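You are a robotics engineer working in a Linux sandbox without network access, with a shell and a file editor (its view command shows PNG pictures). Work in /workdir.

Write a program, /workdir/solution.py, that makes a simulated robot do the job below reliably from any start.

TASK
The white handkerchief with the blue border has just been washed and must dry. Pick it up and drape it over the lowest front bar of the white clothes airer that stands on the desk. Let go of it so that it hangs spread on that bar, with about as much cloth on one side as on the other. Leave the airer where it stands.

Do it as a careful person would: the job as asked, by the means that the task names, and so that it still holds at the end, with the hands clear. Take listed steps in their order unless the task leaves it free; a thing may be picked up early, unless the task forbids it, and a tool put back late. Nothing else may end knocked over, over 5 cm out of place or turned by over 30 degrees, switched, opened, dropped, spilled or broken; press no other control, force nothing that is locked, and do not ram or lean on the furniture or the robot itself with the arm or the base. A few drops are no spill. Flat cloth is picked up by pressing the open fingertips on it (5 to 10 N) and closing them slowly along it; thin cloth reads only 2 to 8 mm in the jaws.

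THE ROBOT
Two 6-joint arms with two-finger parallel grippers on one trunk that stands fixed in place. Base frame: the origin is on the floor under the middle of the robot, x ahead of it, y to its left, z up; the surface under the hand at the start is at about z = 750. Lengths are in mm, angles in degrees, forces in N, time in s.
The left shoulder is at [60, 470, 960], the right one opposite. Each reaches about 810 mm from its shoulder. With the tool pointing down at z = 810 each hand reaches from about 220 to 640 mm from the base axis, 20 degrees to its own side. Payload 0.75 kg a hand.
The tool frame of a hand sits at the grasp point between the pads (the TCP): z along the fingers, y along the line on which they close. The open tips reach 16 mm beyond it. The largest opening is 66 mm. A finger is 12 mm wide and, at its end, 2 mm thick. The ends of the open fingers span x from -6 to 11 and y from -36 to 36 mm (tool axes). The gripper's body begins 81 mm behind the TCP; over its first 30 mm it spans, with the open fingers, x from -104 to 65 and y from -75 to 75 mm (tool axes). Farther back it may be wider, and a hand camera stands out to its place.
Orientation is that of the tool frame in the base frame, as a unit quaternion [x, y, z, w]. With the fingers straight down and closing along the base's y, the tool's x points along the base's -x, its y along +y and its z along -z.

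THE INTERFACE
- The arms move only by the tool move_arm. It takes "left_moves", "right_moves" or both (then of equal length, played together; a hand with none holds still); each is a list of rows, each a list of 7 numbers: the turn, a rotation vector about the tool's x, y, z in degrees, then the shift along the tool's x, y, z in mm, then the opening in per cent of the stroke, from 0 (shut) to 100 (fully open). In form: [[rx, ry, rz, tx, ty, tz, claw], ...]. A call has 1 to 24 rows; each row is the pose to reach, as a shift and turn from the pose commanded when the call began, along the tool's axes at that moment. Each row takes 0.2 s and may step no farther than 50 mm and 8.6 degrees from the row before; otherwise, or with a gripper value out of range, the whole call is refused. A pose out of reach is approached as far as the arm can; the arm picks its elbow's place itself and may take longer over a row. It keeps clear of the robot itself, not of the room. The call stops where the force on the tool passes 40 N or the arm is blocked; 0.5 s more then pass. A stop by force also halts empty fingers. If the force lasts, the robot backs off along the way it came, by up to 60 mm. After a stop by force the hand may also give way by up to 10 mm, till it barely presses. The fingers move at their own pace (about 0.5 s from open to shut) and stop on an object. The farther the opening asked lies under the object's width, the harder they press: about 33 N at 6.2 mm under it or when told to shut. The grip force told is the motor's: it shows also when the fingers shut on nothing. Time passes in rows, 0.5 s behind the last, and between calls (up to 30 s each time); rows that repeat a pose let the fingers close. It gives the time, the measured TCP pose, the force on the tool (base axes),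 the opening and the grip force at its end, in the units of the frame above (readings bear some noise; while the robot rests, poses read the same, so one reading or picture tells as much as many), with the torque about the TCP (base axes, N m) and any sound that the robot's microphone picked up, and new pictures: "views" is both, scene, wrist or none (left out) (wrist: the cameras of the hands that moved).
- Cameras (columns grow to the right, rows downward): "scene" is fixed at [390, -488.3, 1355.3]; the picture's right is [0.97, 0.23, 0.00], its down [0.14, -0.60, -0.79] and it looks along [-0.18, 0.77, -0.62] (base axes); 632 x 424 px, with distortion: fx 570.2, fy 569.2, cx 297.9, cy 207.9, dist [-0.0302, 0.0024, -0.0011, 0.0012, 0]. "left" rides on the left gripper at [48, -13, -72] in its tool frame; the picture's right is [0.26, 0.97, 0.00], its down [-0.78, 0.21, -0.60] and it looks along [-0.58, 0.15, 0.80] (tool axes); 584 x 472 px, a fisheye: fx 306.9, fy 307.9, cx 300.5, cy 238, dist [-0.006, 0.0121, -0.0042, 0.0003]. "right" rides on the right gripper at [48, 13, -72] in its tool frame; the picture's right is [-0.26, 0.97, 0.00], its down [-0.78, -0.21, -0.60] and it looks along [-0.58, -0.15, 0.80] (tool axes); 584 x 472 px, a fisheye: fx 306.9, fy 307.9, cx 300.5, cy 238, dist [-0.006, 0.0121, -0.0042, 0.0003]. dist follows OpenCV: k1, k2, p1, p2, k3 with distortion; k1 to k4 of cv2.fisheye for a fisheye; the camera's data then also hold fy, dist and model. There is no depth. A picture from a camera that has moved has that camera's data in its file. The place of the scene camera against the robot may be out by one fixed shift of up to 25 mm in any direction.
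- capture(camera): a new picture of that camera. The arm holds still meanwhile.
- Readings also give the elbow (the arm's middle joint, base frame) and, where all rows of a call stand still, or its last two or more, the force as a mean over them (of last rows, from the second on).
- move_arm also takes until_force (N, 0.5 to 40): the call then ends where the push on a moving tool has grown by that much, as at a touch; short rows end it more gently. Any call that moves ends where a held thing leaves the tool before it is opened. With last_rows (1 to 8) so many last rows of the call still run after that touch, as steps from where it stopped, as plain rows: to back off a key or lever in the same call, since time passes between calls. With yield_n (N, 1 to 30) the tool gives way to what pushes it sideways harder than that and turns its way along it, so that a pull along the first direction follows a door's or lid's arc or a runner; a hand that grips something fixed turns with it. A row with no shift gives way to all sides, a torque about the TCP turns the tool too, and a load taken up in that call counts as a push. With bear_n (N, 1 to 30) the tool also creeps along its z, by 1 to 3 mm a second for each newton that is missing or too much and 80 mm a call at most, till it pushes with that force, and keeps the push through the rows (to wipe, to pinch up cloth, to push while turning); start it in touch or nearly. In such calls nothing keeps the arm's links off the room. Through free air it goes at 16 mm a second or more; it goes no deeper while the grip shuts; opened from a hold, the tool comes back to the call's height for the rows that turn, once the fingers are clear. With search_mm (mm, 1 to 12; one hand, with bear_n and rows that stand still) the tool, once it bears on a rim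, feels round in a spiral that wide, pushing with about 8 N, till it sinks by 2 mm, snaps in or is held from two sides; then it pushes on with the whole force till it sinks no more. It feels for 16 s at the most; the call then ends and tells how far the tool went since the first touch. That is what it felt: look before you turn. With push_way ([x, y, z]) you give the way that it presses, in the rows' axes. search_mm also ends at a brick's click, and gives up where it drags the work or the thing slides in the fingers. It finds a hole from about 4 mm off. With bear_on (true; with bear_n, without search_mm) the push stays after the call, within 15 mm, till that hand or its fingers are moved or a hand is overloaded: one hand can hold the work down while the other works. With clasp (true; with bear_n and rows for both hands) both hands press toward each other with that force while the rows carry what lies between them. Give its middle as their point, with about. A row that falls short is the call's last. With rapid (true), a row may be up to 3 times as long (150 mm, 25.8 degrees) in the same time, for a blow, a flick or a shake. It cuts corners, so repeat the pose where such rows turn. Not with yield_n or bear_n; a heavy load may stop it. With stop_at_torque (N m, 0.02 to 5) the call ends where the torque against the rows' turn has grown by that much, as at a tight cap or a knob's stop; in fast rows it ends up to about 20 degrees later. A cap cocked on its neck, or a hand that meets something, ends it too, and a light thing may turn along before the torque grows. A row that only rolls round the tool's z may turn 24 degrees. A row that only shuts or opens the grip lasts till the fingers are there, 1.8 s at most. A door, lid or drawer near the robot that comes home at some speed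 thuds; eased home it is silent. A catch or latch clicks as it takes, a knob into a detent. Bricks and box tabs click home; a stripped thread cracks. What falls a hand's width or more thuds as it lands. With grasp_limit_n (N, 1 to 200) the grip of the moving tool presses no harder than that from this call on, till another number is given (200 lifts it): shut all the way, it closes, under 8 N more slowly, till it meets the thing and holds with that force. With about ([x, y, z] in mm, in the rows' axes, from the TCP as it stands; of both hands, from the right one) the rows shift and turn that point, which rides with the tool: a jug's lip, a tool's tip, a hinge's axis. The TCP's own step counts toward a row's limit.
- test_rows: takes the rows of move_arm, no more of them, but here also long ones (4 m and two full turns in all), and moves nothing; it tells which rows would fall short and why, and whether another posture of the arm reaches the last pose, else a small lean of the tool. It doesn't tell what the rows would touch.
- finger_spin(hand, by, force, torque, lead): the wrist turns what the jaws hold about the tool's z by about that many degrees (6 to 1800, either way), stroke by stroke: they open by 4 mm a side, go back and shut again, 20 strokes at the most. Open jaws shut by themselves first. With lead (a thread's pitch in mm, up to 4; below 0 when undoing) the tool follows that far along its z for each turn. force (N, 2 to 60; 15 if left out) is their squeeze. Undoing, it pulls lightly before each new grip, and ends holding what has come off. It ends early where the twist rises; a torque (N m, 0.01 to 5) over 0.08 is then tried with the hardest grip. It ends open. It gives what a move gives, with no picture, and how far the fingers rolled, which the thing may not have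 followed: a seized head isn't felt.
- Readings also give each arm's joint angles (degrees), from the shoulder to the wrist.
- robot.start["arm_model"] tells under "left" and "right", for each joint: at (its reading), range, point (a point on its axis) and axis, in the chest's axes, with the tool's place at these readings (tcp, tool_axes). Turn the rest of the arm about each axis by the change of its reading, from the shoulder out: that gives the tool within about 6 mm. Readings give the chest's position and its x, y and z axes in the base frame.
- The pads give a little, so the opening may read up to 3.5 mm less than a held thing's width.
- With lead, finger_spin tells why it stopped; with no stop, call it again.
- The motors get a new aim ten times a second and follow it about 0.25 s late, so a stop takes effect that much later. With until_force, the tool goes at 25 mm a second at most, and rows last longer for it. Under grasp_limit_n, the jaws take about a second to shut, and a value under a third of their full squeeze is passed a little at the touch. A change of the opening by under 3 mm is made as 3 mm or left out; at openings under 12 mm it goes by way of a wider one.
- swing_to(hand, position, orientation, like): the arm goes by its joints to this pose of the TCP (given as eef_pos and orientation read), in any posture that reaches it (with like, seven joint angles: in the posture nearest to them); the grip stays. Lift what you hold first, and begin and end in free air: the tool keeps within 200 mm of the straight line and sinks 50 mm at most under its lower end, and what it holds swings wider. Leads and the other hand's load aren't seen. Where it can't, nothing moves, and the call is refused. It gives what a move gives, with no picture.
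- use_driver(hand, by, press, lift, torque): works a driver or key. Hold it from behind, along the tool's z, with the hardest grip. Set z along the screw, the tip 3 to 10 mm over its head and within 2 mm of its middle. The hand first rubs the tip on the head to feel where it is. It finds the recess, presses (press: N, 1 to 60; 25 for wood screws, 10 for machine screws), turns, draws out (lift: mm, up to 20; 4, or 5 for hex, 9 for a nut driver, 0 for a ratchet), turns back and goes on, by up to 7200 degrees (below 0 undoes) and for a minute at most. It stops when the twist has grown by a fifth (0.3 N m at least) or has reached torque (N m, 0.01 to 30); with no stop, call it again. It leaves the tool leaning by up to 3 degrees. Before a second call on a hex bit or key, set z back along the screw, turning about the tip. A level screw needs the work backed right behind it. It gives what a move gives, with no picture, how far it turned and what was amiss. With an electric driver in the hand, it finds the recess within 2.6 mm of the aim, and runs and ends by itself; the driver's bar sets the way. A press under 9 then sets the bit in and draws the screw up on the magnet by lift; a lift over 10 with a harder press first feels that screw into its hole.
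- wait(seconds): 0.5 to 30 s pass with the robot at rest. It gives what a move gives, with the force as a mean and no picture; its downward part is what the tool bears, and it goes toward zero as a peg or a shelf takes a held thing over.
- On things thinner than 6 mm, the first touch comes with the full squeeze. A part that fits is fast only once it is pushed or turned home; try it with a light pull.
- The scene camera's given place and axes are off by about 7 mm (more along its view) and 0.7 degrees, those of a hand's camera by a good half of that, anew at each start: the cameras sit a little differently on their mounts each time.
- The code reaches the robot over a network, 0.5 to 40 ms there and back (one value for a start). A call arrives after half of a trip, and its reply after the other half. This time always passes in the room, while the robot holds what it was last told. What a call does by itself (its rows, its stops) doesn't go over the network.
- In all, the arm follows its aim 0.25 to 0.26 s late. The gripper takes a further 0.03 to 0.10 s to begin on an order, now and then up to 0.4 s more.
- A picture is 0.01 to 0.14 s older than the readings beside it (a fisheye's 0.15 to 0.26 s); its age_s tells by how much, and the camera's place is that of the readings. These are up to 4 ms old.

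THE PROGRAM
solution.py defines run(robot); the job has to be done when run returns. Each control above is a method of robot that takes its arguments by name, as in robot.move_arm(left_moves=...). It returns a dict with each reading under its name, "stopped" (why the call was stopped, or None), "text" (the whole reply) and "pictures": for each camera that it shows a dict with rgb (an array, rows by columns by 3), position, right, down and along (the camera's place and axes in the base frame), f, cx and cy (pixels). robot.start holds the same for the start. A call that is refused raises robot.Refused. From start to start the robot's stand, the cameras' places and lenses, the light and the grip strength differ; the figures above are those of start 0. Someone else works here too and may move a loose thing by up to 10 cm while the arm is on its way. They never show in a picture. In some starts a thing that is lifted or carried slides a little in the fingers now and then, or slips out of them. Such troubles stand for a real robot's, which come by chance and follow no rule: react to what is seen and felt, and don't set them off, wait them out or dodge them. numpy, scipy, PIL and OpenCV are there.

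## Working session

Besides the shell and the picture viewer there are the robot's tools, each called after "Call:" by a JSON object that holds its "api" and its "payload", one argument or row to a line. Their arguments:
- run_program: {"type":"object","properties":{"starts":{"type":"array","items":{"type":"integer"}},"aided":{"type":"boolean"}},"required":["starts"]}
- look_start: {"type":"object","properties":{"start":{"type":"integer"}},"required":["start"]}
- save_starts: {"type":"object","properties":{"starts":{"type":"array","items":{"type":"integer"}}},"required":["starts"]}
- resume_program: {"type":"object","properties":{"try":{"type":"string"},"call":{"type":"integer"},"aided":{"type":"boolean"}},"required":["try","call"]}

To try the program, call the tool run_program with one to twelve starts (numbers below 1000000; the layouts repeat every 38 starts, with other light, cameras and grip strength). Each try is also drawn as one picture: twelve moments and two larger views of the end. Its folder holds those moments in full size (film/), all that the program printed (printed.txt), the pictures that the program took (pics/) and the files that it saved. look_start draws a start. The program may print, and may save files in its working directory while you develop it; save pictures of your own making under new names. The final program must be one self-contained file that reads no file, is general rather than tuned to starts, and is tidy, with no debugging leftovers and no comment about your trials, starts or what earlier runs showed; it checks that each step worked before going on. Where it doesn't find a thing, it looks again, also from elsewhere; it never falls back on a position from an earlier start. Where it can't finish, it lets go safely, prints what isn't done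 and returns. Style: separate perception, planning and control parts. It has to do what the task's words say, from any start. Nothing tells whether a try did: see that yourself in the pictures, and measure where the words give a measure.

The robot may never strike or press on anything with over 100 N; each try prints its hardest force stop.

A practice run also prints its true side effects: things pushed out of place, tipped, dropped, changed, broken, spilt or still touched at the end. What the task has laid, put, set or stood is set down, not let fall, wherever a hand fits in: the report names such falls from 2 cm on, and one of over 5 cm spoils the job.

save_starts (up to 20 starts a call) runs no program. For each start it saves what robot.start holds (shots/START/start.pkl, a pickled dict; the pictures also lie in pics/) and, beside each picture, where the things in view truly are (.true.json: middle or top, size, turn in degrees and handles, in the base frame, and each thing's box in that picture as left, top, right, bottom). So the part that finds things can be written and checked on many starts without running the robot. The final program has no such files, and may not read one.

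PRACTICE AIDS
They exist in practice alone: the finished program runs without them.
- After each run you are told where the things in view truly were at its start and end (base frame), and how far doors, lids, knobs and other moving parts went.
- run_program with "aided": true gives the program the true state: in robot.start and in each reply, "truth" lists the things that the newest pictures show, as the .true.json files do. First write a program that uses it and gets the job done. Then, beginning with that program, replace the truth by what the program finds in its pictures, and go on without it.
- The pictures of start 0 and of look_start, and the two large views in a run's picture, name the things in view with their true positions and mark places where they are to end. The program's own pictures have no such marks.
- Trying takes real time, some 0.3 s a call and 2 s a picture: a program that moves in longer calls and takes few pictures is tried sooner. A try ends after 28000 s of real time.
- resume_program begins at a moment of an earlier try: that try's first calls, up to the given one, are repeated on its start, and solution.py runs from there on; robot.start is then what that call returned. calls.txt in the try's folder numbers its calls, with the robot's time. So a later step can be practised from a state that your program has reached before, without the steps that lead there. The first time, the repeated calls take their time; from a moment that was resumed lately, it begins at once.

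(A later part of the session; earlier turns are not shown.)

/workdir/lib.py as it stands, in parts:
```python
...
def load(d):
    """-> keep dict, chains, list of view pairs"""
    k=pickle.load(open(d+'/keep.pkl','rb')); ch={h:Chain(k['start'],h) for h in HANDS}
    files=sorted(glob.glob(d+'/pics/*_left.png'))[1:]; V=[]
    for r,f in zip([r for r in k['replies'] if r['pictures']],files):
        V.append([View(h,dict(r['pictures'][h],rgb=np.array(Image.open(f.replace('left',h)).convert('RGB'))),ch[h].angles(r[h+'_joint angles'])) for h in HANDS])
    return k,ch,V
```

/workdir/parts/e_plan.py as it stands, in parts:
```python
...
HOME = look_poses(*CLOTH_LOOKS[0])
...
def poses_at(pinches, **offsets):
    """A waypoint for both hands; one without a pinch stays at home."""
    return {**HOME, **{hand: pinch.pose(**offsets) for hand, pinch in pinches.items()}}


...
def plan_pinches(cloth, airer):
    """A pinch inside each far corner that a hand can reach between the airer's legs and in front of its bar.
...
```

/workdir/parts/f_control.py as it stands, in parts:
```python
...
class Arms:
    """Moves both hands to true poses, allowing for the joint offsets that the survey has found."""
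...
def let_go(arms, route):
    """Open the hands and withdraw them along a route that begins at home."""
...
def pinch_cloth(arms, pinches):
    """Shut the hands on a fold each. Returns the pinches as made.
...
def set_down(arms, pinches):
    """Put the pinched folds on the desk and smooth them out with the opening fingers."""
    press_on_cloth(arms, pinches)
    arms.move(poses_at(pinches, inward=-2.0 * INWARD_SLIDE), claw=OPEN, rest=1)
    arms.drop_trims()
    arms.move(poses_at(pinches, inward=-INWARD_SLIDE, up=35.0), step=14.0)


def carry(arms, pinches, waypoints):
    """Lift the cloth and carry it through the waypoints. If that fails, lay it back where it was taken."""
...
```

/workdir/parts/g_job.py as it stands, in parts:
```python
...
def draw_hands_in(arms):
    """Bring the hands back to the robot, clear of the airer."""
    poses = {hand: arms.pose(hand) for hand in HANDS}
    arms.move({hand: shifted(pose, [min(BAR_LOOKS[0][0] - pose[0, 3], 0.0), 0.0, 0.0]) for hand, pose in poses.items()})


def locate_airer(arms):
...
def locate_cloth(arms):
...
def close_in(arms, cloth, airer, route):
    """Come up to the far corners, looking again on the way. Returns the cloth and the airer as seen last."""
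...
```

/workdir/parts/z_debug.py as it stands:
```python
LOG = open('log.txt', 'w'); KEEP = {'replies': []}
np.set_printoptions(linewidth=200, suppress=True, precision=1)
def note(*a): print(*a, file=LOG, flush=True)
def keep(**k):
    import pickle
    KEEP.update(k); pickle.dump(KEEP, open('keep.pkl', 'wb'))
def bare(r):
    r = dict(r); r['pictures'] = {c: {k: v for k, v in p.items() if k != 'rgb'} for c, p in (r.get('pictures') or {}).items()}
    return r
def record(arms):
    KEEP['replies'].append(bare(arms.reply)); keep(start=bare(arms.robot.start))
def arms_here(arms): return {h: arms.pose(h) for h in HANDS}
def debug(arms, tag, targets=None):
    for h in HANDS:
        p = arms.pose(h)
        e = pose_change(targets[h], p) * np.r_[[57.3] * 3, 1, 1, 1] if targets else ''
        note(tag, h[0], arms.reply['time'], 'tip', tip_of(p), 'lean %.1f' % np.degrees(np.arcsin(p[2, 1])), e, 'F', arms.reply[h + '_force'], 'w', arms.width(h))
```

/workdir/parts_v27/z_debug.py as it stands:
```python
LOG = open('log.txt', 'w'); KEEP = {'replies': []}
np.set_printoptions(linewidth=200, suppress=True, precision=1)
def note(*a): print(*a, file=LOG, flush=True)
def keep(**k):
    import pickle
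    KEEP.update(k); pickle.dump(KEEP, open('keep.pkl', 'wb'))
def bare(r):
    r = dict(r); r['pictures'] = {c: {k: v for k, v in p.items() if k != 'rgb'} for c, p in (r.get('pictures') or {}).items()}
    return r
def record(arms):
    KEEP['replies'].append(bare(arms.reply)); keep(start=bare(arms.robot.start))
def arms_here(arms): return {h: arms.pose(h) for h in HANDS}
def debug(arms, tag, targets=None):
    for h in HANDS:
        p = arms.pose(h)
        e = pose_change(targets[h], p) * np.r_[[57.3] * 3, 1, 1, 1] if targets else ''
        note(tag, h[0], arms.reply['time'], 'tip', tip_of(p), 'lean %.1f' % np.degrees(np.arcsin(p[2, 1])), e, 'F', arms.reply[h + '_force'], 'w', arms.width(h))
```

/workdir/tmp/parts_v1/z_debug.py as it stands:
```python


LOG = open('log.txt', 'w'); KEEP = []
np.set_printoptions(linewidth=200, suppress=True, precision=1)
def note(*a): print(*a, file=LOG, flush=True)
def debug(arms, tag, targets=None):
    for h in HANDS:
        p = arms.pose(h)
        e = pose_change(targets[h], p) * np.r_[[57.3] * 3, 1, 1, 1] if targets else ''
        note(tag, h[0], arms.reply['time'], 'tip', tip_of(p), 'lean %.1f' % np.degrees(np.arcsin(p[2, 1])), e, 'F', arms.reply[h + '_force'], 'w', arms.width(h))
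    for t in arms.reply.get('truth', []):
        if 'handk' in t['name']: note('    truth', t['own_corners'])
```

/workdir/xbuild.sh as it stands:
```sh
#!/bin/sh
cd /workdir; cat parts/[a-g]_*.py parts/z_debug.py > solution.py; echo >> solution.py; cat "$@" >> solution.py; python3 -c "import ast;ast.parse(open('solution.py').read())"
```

```bash
cd /workdir; python3 - <<'EOF'
import pickle, numpy as np
np.set_printoptions(linewidth=200,suppress=True,precision=1)
for d,idx in (('runs/031_start3',[8,9,107,108,109,110,121,122,123]),('runs/027_start107',[9,10,11,12,13]),('runs/027_start100',[9,10,11,12,13])):
    k=pickle.load(open(d+'/keep.pkl','rb')); R=k['replies']
    for i in idx:
        r=R[i]; print(d[5:],i,r['time'],np.array(r['right_eef_pos']),np.array(r['right_force']),np.array(r['right_moment'])*10,np.array(r['right_joint angles']), np.array(r['right_elbow']))
EOF
ls runs/031_start3/film
```

```text
031_start3 8 24.1 [378.8 -90.7 828. ] [ -7.7 -11.5   5.2] [-2.3 -0.8 -2.9] [ 62.1  29.2   0.  105.4 -60.6  36.9  97.1] [ 152.9 -294.9 1193. ]
031_start3 9 27.4 [419.2 -84.3 788.9] [-6.8 -9.5  5.9] [-2.4 -0.5 -3.1] [ 57.6  37.7   0.   98.5 -62.9  33.   96.2] [ 183.9 -275.  1161. ]
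031_start3 107 284.9 [ 363.1 -165.   825.7] [-6.8 -7.9  4.4] [-2.5 -1.  -2.6] [ 60.1  22.1   0.  119.4 -66.3  37.2 111.4] [ 143.9 -323.8 1214.9]
031_start3 108 288.2 [ 413.7 -164.3  788. ] [-4.3 -5.4  6.1] [-2.5 -1.1 -2.8] [ 53.1  30.9   0.  113.4 -74.   31.2 111.7] [ 182.9 -306.1 1187. ]
031_start3 109 291.2 [ 415.4 -162.5  771.2] [-19.6 -10.1  29.1] [-10.8   5.1  -9.5] [ 53.   33.7   0.  112.8 -78.   30.3 116.7] [ 190.1 -297.9 1176.8]
031_start3 110 292.3 [ 416.  -160.9  772.8] [-5.3 -3.9  3.9] [4.9 2.6 4.6] [ 54.   34.5   0.  110.7 -73.5  33.6 110.6] [ 189.1 -292.9 1174. ]
031_start3 121 323.1 [ 358.3 -171.6  824.9] [-6.7 -8.6  5.1] [-2.  -1.3 -2. ] [ 59.6  20.7   0.  122.2 -68.3  35.  111.4] [ 142.  -331.2 1220.2]
031_start3 122 326.6 [ 411.8 -169.7  786.8] [-5.5 -4.   5.4] [-2.6 -1.3 -2.9] [ 51.7  29.6   0.  115.9 -77.6  27.5 111.4] [ 183.9 -313.  1191.1]
031_start3 123 329.7 [ 412.  -170.2  770.8] [-4.4 -3.9  2.6] [-1.2  1.7  0.5] [ 52.1  32.5   0.  115.5 -82.3  28.2 117.4] [ 190.1 -303.  1180.9]
027_start107 9 24.1 [ 443.7 -170.2  787.5] [-8.3 -8.5  7.2] [-2.2 -0.7 -2.5] [ 49.3  32.9   0.  108.2 -67.1  31.1 102.5] [ 199.1 -308.8 1178.9]
027_start107 10 26.9 [ 446.5 -167.9  771.1] [-10.   -9.2  12.3] [-2.7 -0.4 -2.6] [ 49.2  35.7   0.  107.6 -72.   30.1 107.6] [ 206.1 -300.9 1169. ]
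027_start107 11 28.0 [ 449.2 -166.2  771.4] [-9.  -6.8 15.5] [-3.9 -0.5 -2.7] [ 49.2  36.    0.  107.3 -73.3  29.9 108.3] [ 207. -300. 1168.]
027_start107 12 29.0 [ 449.4 -164.4  772.3] [ -9.4 -11.2  15.8] [6.7 1.3 3.2] [ 50.   36.7   0.  105.5 -70.   32.8 104.7] [ 206.1 -295.8 1164.8]
027_start107 13 30.1 [ 454.4 -162.4  773.2] [ 3.8  7.  12.7] [-7.3 -1.2 -4.2] [ 48.2  35.6   0.  108.5 -80.8  26.7 116.1] [ 209.2 -304.  1169.2]
027_start100 9 23.7 [ 362.7 -152.   789.8] [-6.7 -6.6  6.4] [-1.9 -1.  -2.4] [ 59.5  27.6   0.  119.  -74.   31.2 120.1] [ 156.9 -304.9 1197.9]
027_start100 10 26.7 [ 365.8 -149.1  768.1] [-5.3 -4.7 10.2] [-3.6 -1.8 -2.1] [ 59.2  31.5   0.  118.  -79.6  30.  125.7] [ 166.  -292.1 1185. ]
027_start100 11 28.0 [ 367.4 -147.8  767.8] [-6.1 -7.4 16.3] [-4.5  0.3 -1.1] [ 59.2  31.7   0.  117.9 -81.2  30.  126.9] [ 167.1 -290.9 1183.9]
027_start100 12 29.0 [ 368.9 -144.8  768.6] [ -5.6 -10.3  16.6] [6.2 1.5 2.9] [ 60.   32.7   0.  115.4 -75.4  32.8 121.8] [ 165.8 -285.8 1180. ]
027_start100 13 29.9 [ 370.4 -143.9  769.5] [-0.1  5.1 12.6] [-9.1 -2.7 -3.4] [ 58.4  31.4   0.  118.9 -87.7  27.9 134. ] [ 168.9 -294.  1185. ]
00_0s.png
01_19s.png
02_39s.png
03_68s.png
04_88s.png
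05_107s.png
06_130s.png
07_160s.png
08_197s.png
09_255s.png
10_300s.png
11_338s.png
```

View /workdir/runs/031_start3/film.png

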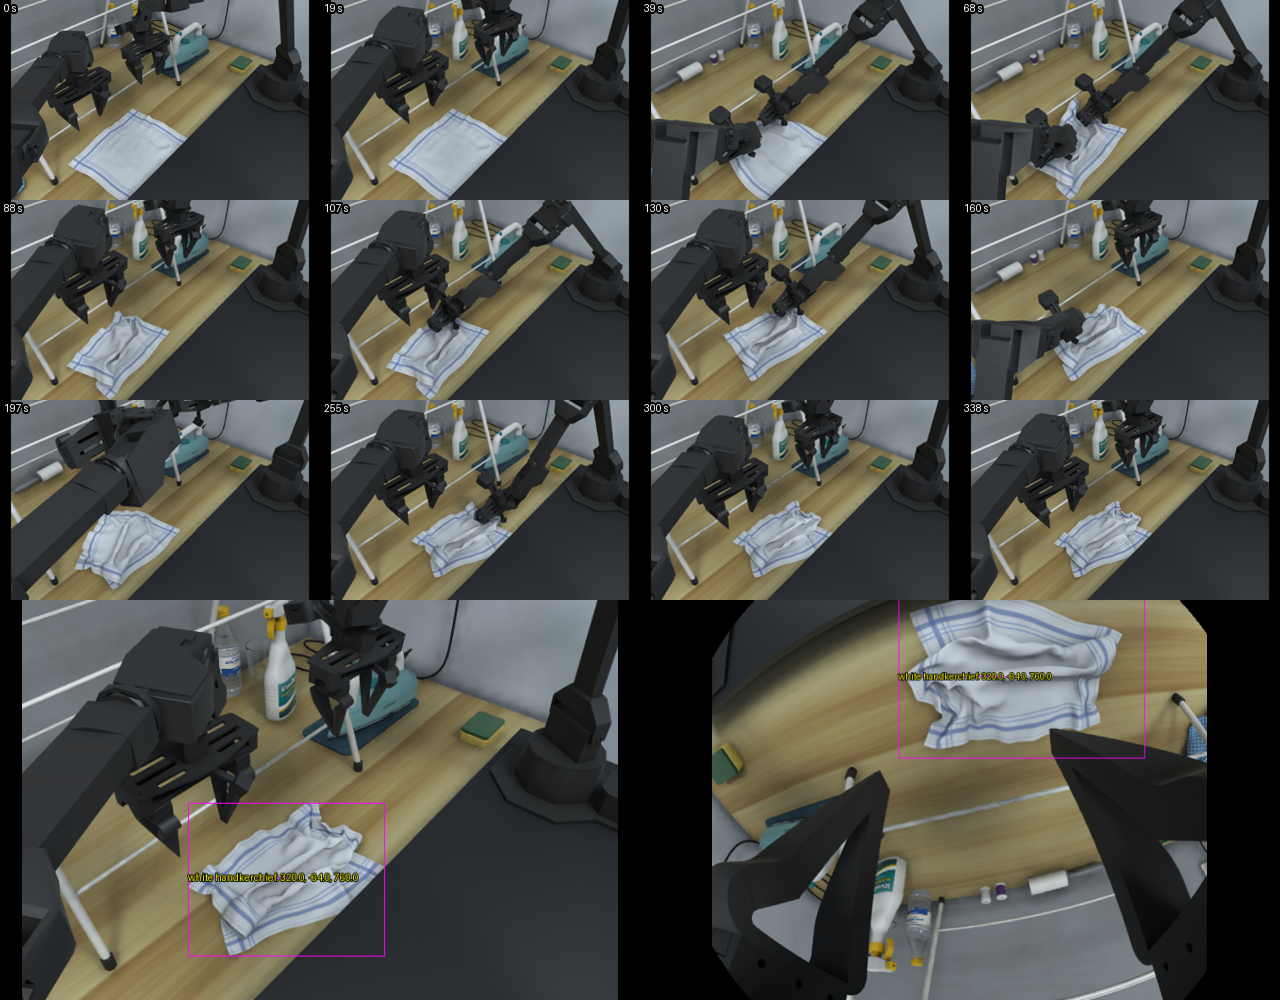

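```bash
cd /workdir; cat > exp/moved.py <<'EOF'

_run = run
def run(robot):
    import random
    r = random.Random(int(round(sum(robot.start["left_eef_pos"]) * 10)))
    shift = np.array(r.choice([(0, -100, 0), (0, -100, 0), (-40, -90, 0), (-60, 60, 0), (-50, 0, 0)]), float)
    print('emulated move', shift)
    arms = Arms(robot)
    draw_hands_in(arms)
    airer, cloth = locate_airer(arms), locate_cloth(arms)
    route = [HOME]
    cloth, airer = close_in(arms, cloth, airer, route)
    pinches = pinch_cloth(arms, plan_pinches(cloth, airer))
    moved = {h: replace(p, point=p.point + shift) for h, p in pinches.items()}
    carry(arms, pinches, [poses_at(moved, up=25.0)])
    set_down(arms, moved)
    let_go(arms, [HOME, poses_at(moved, back=100.0), poses_at(moved)])
    class R:
        Refused = robot.Refused
        start = dict(robot.start, **{k: v for k, v in arms.reply.items() if k != 'pictures'})
        move_arm = staticmethod(robot.move_arm)
    note('=========== moved')
    _run(R)
EOF
./xbuild.sh exp/moved.py
```

```text
(no output)
```

Call:
{"api": "run_program", "payload": {
  "starts": [0,1,2,3,4,5]
}}

```text
start 0: the program ran to its end; ended at 198 s after 82 calls; force stops 0; side effects: none; picture: runs/032_start0/film.png
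truly, at the start (base frame, mm): white handkerchief middle [292.0, 1.0, 750.0], its own corners [[142.0, 143.0, 721.0], [147.0, -157.0, 742.0], [451.0, -142.0, 751.0], [428.0, 168.0, 751.0]], 93% lying open; blue check shirt middle [602.0, 417.0, 767.0], its own corners (two of the hem, then the upper outer ends) [[647.0, 238.0, 761.0], [792.0, 469.0, 753.0], [679.0, 543.0, 754.0], [498.0, 288.0, 751.0]], the middle of its top edge [708.0, 352.0, 751.0], 32% lying open; spray bottle trigger middle [667.0, -401.0, 975.0], turned to -0.0 degrees (shut 0.0, open 20.0)
truly, at the end (base frame, mm): white handkerchief middle [444.0, -2.0, 806.0], its own corners [[391.0, 160.0, 752.0], [368.0, -145.0, 753.0], [512.0, -121.0, 751.0], [499.0, 135.0, 756.0]], 36% lying open
truly, parts that move: spray bottle trigger turns from 0 (shut) to 20 (open) degrees: -0 at the start, -0 to -0 on the way, -0 at the end; lint roller drum turns from 0 (shut) to 360 (open) degrees: -0 at the start, -0 to -0 on the way, -0 at the end; blue peg arm turns from 0 (shut) to 22 (open) degrees: -0 at the start, -0 to -0 on the way, -0 at the end; red peg arm turns from 0 (shut) to 22 (open) degrees: -0 at the start, -0 to -0 on the way, -0 at the end; green peg arm turns from 0 (shut) to 22 (open) degrees: -0 at the start, -0 to -0 on the way, -0 at the end
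emulated move [-60.  60.   0.]
Starting over: the handkerchief first had to be drawn out from the airer
Done, the handkerchief hangs: 99% of its width lies on the bar, 52% of its length on the near side.

start 1: the program ran to its end; ended at 136 s after 56 calls; force stops 0; side effects: none; picture: runs/032_start1/film.png
truly, at the start (base frame, mm): white handkerchief middle [242.0, -49.0, 750.0], its own corners [[92.0, 93.0, 721.0], [97.0, -207.0, 742.0], [401.0, -192.0, 751.0], [378.0, 118.0, 751.0]], 93% lying open; blue check shirt middle [551.0, 367.0, 767.0], its own corners (two of the hem, then the upper outer ends) [[597.0, 188.0, 761.0], [742.0, 419.0, 753.0], [629.0, 493.0, 754.0], [448.0, 239.0, 751.0]], the middle of its top edge [658.0, 302.0, 751.0], 32% lying open
truly, at the end (base frame, mm): white handkerchief middle [395.0, -9.0, 805.0], its own corners [[329.0, 146.0, 752.0], [323.0, -156.0, 752.0], [453.0, -157.0, 751.0], [435.0, 152.0, 754.0]], 39% lying open
truly, parts that move: lint roller drum turns from 0 (shut) to 360 (open) degrees: -0 at the start, -0 to -0 on the way, -0 at the end; blue peg arm turns from 0 (shut) to 22 (open) degrees: -0 at the start, -0 to -0 on the way, -0 at the end; red peg arm turns from 0 (shut) to 22 (open) degrees: -0 at the start, -0 to -0 on the way, -0 at the end; green peg arm turns from 0 (shut) to 22 (open) degrees: -0 at the start, -0 to -0 on the way, -0 at the end
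emulated move [-50.   0.   0.]
Done, the handkerchief hangs: 107% of its width lies on the bar, 50% of its length on the near side.

start 2: the program ran to its end; ended at 143 s after 58 calls; force stops 0; side effects: none; picture: runs/032_start2/film.png
truly, at the start (base frame, mm): white handkerchief middle [292.0, -49.0, 750.0], its own corners [[142.0, 93.0, 721.0], [147.0, -207.0, 742.0], [451.0, -192.0, 751.0], [428.0, 118.0, 751.0]], 93% lying open; spray bottle trigger middle [667.0, -451.0, 975.0], turned to -0.0 degrees (shut 0.0, open 20.0); blue check shirt middle [602.0, 367.0, 767.0], its own corners (two of the hem, then the upper outer ends) [[647.0, 188.0, 761.0], [792.0, 419.0, 753.0], [679.0, 493.0, 754.0], [498.0, 238.0, 751.0]], the middle of its top edge [708.0, 302.0, 751.0], 32% lying open; clothes airer middle [645.0, -120.0, 1399.0], turned -90.0 degrees
truly, at the end (base frame, mm): white handkerchief middle [446.0, -32.0, 805.0], its own corners [[386.0, 128.0, 752.0], [373.0, -175.0, 752.0], [501.0, -186.0, 751.0], [493.0, 120.0, 751.0]], 39% lying open
truly, parts that move: spray bottle trigger turns from 0 (shut) to 20 (open) degrees: -0 at the start, -0 to -0 on the way, -0 at the end; lint roller drum turns from 0 (shut) to 360 (open) degrees: -0 at the start, -0 to -0 on the way, -0 at the end; iron heat dial turns from 0 (shut) to 270 (open) degrees: 0 at the start, 0 to 0 on the way, 0 at the end; blue peg arm turns from 0 (shut) to 22 (open) degrees: -0 at the start, -0 to -0 on the way, -0 at the end; red peg arm turns from 0 (shut) to 22 (open) degrees: -0 at the start, -0 to -0 on the way, -0 at the end; green peg arm turns from 0 (shut) to 22 (open) degrees: -0 at the start, -0 to -0 on the way, -0 at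 the end
emulated move [-40. -90.   0.]
Done, the handkerchief hangs: 100% of its width lies on the bar, 49% of its length on the near side.

start 3: the program ran to its end; ended at 196 s after 82 calls; force stops 0; side effects: none; picture: runs/032_start3/film.png
truly, at the start (base frame, mm): white handkerchief middle [292.0, 1.0, 750.0], its own corners [[142.0, 143.0, 721.0], [147.0, -157.0, 742.0], [451.0, -142.0, 751.0], [428.0, 168.0, 751.0]], 93% lying open; spray bottle trigger middle [667.0, -401.0, 975.0], turned to -0.0 degrees (shut 0.0, open 20.0)
truly, at the end (base frame, mm): white handkerchief middle [431.0, -11.0, 804.0], its own corners [[350.0, 145.0, 755.0], [352.0, -156.0, 752.0], [446.0, -148.0, 752.0], [444.0, 133.0, 754.0]], 35% lying open
truly, parts that move: spray bottle trigger turns from 0 (shut) to 20 (open) degrees: -0 at the start, -0 to -0 on the way, -0 at the end; lint roller drum turns from 0 (shut) to 360 (open) degrees: -0 at the start, -0 to -0 on the way, -0 at the end; blue peg arm turns from 0 (shut) to 22 (open) degrees: -0 at the start, -0 to -0 on the way, -0 at the end; red peg arm turns from 0 (shut) to 22 (open) degrees: -0 at the start, -0 to -0 on the way, -0 at the end; green peg arm turns from 0 (shut) to 22 (open) degrees: -0 at the start, -0 to -0 on the way, -0 at the end
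emulated move [-60.  60.   0.]
Starting over: the handkerchief first had to be drawn out from the airer
Done, the handkerchief hangs: 99% of its width lies on the bar, 57% of its length on the near side.

start 4: the program ran to its end; ended at 192 s after 78 calls; force stops 0; side effects: none; picture: runs/032_start4/film.png
truly, at the start (base frame, mm): white handkerchief middle [242.0, -49.0, 750.0], its own corners [[92.0, 93.0, 721.0], [97.0, -207.0, 742.0], [401.0, -192.0, 751.0], [378.0, 118.0, 751.0]], 93% lying open; spray bottle trigger middle [617.0, -451.0, 975.0], turned to -0.0 degrees (shut 0.0, open 20.0); clothes airer middle [595.0, -120.0, 1399.0], turned -90.0 degrees; blue check shirt middle [552.0, 367.0, 767.0], its own corners (two of the hem, then the upper outer ends) [[597.0, 188.0, 761.0], [742.0, 419.0, 753.0], [629.0, 493.0, 754.0], [448.0, 238.0, 751.0]], the middle of its top edge [658.0, 302.0, 751.0], 32% lying open; spray bottle middle [630.0, -485.0, 885.0], turned -70.0 degrees
truly, at the end (base frame, mm): white handkerchief middle [386.0, -17.0, 804.0], its own corners [[317.0, 144.0, 754.0], [307.0, -157.0, 752.0], [390.0, -161.0, 752.0], [420.0, 132.0, 754.0]], 35% lying open
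truly, parts that move: spray bottle trigger turns from 0 (shut) to 20 (open) degrees: -0 at the start, -0 to -0 on the way, -0 at the end; lint roller drum turns from 0 (shut) to 360 (open) degrees: -0 at the start, -0 to -0 on the way, -0 at the end; blue peg arm turns from 0 (shut) to 22 (open) degrees: -0 at the start, -0 to -0 on the way, -0 at the end; red peg arm turns from 0 (shut) to 22 (open) degrees: -0 at the start, -0 to -0 on the way, -0 at the end; green peg arm turns from 0 (shut) to 22 (open) degrees: -0 at the start, -0 to -0 on the way, -0 at the end
emulated move [-60.  60.   0.]
Starting over: the handkerchief first had to be drawn out from the airer
Done, the handkerchief hangs: 106% of its width lies on the bar, 54% of its length on the near side.

start 5: the program ran to its end; ended at 144 s after 60 calls; force stops 0; side effects: none; picture: runs/032_start5/film.png
truly, at the start (base frame, mm): white handkerchief middle [292.0, -49.0, 750.0], its own corners [[142.0, 93.0, 721.0], [147.0, -207.0, 742.0], [451.0, -192.0, 751.0], [428.0, 118.0, 751.0]], 93% lying open; spray bottle trigger middle [667.0, -451.0, 975.0], turned to -0.0 degrees (shut 0.0, open 20.0)
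truly, at the end (base frame, mm): white handkerchief middle [443.0, -1.0, 809.0], its own corners [[396.0, 153.0, 755.0], [373.0, -135.0, 752.0], [492.0, -137.0, 751.0], [460.0, 122.0, 753.0]], 36% lying open
truly, parts that move: spray bottle trigger turns from 0 (shut) to 20 (open) degrees: -0 at the start, -0 to -0 on the way, -0 at the end; lint roller drum turns from 0 (shut) to 360 (open) degrees: -0 at the start, -0 to -0 on the way, -0 at the end; iron heat dial turns from 0 (shut) to 270 (open) degrees: 0 at the start, 0 to 0 on the way, 0 at the end; blue peg arm turns from 0 (shut) to 22 (open) degrees: -0 at the start, -0 to -0 on the way, -0 at the end; red peg arm turns from 0 (shut) to 22 (open) degrees: -0 at the start, -0 to -0 on the way, -0 at the end; green peg arm turns from 0 (shut) to 22 (open) degrees: -0 at the start, -0 to -0 on the way, -0 at the end
emulated move [   0. -100.    0.]
Done, the handkerchief hangs: 102% of its width lies on the bar, 52% of its length on the near side.
```

View /workdir/start0/pics/000_scene.png

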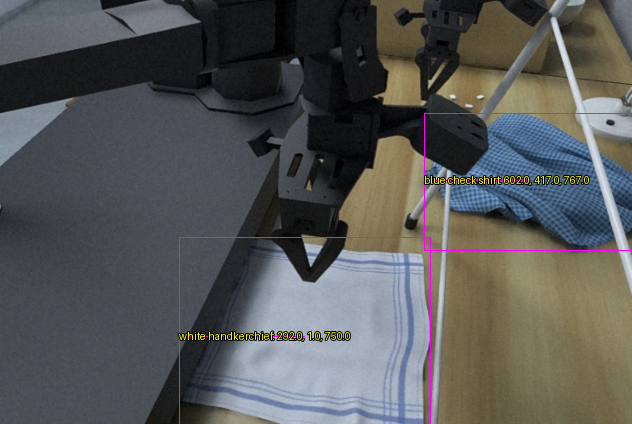

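```bash
cd /workdir; ls start0 start0/pics shots | head -40; cat shots/0/pics/*scene*.true.json 2>/dev/null | head -c 1500
```

```text
shots:
0
1
10
11
12
13
14
15
16
17
18
19
2
20
21
22
23
24
25
26
27
28
29
3
30
31
32
33
34
35
36
37
4
5
6
7
8
9

{"time_s": 0.0, "things": [{"name": "white handkerchief", "centre": [292.0, 1.0, 750.0], "corners": [[451.0, -142.0, 751.0], [428.0, 168.0, 751.0], [142.0, 143.0, 721.0], [147.0, -157.0, 742.0]], "top_z": 760.0, "own_corners": [[142.0, 143.0, 721.0], [147.0, -157.0, 742.0], [451.0, -142.0, 751.0], [428.0, 168.0, 751.0]], "lies_open": 0.93, "box": [179, 237, 430, 432]}, {"name": "blue check shirt", "centre": [602.0, 417.0, 767.0], "corners": [[803.0, 430.0, 767.0], [570.0, 584.0, 785.0], [415.0, 368.0, 769.0], [663.0, 238.0, 751.0]], "top_z": 812.0, "own_corners": [[647.0, 238.0, 761.0], [792.0, 469.0, 753.0], [679.0, 543.0, 754.0], [498.0, 288.0, 751.0]], "lies_open": 0.32, "neck": [708.0, 352.0, 751.0], "box": [424, 113, 634, 250]}, {"name": "spray bottle trigger", "centre": [667.0, -401.0, 975.0], "handles": [[665.0, -394.0, 970.0]], "moves": "turns", "axis": [-0.94, -0.34, 0.0], "pivot": [669.0, -405.0, 998.0], "now": -0.0, "shut_open": [0.0, 20.0]}]}
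```

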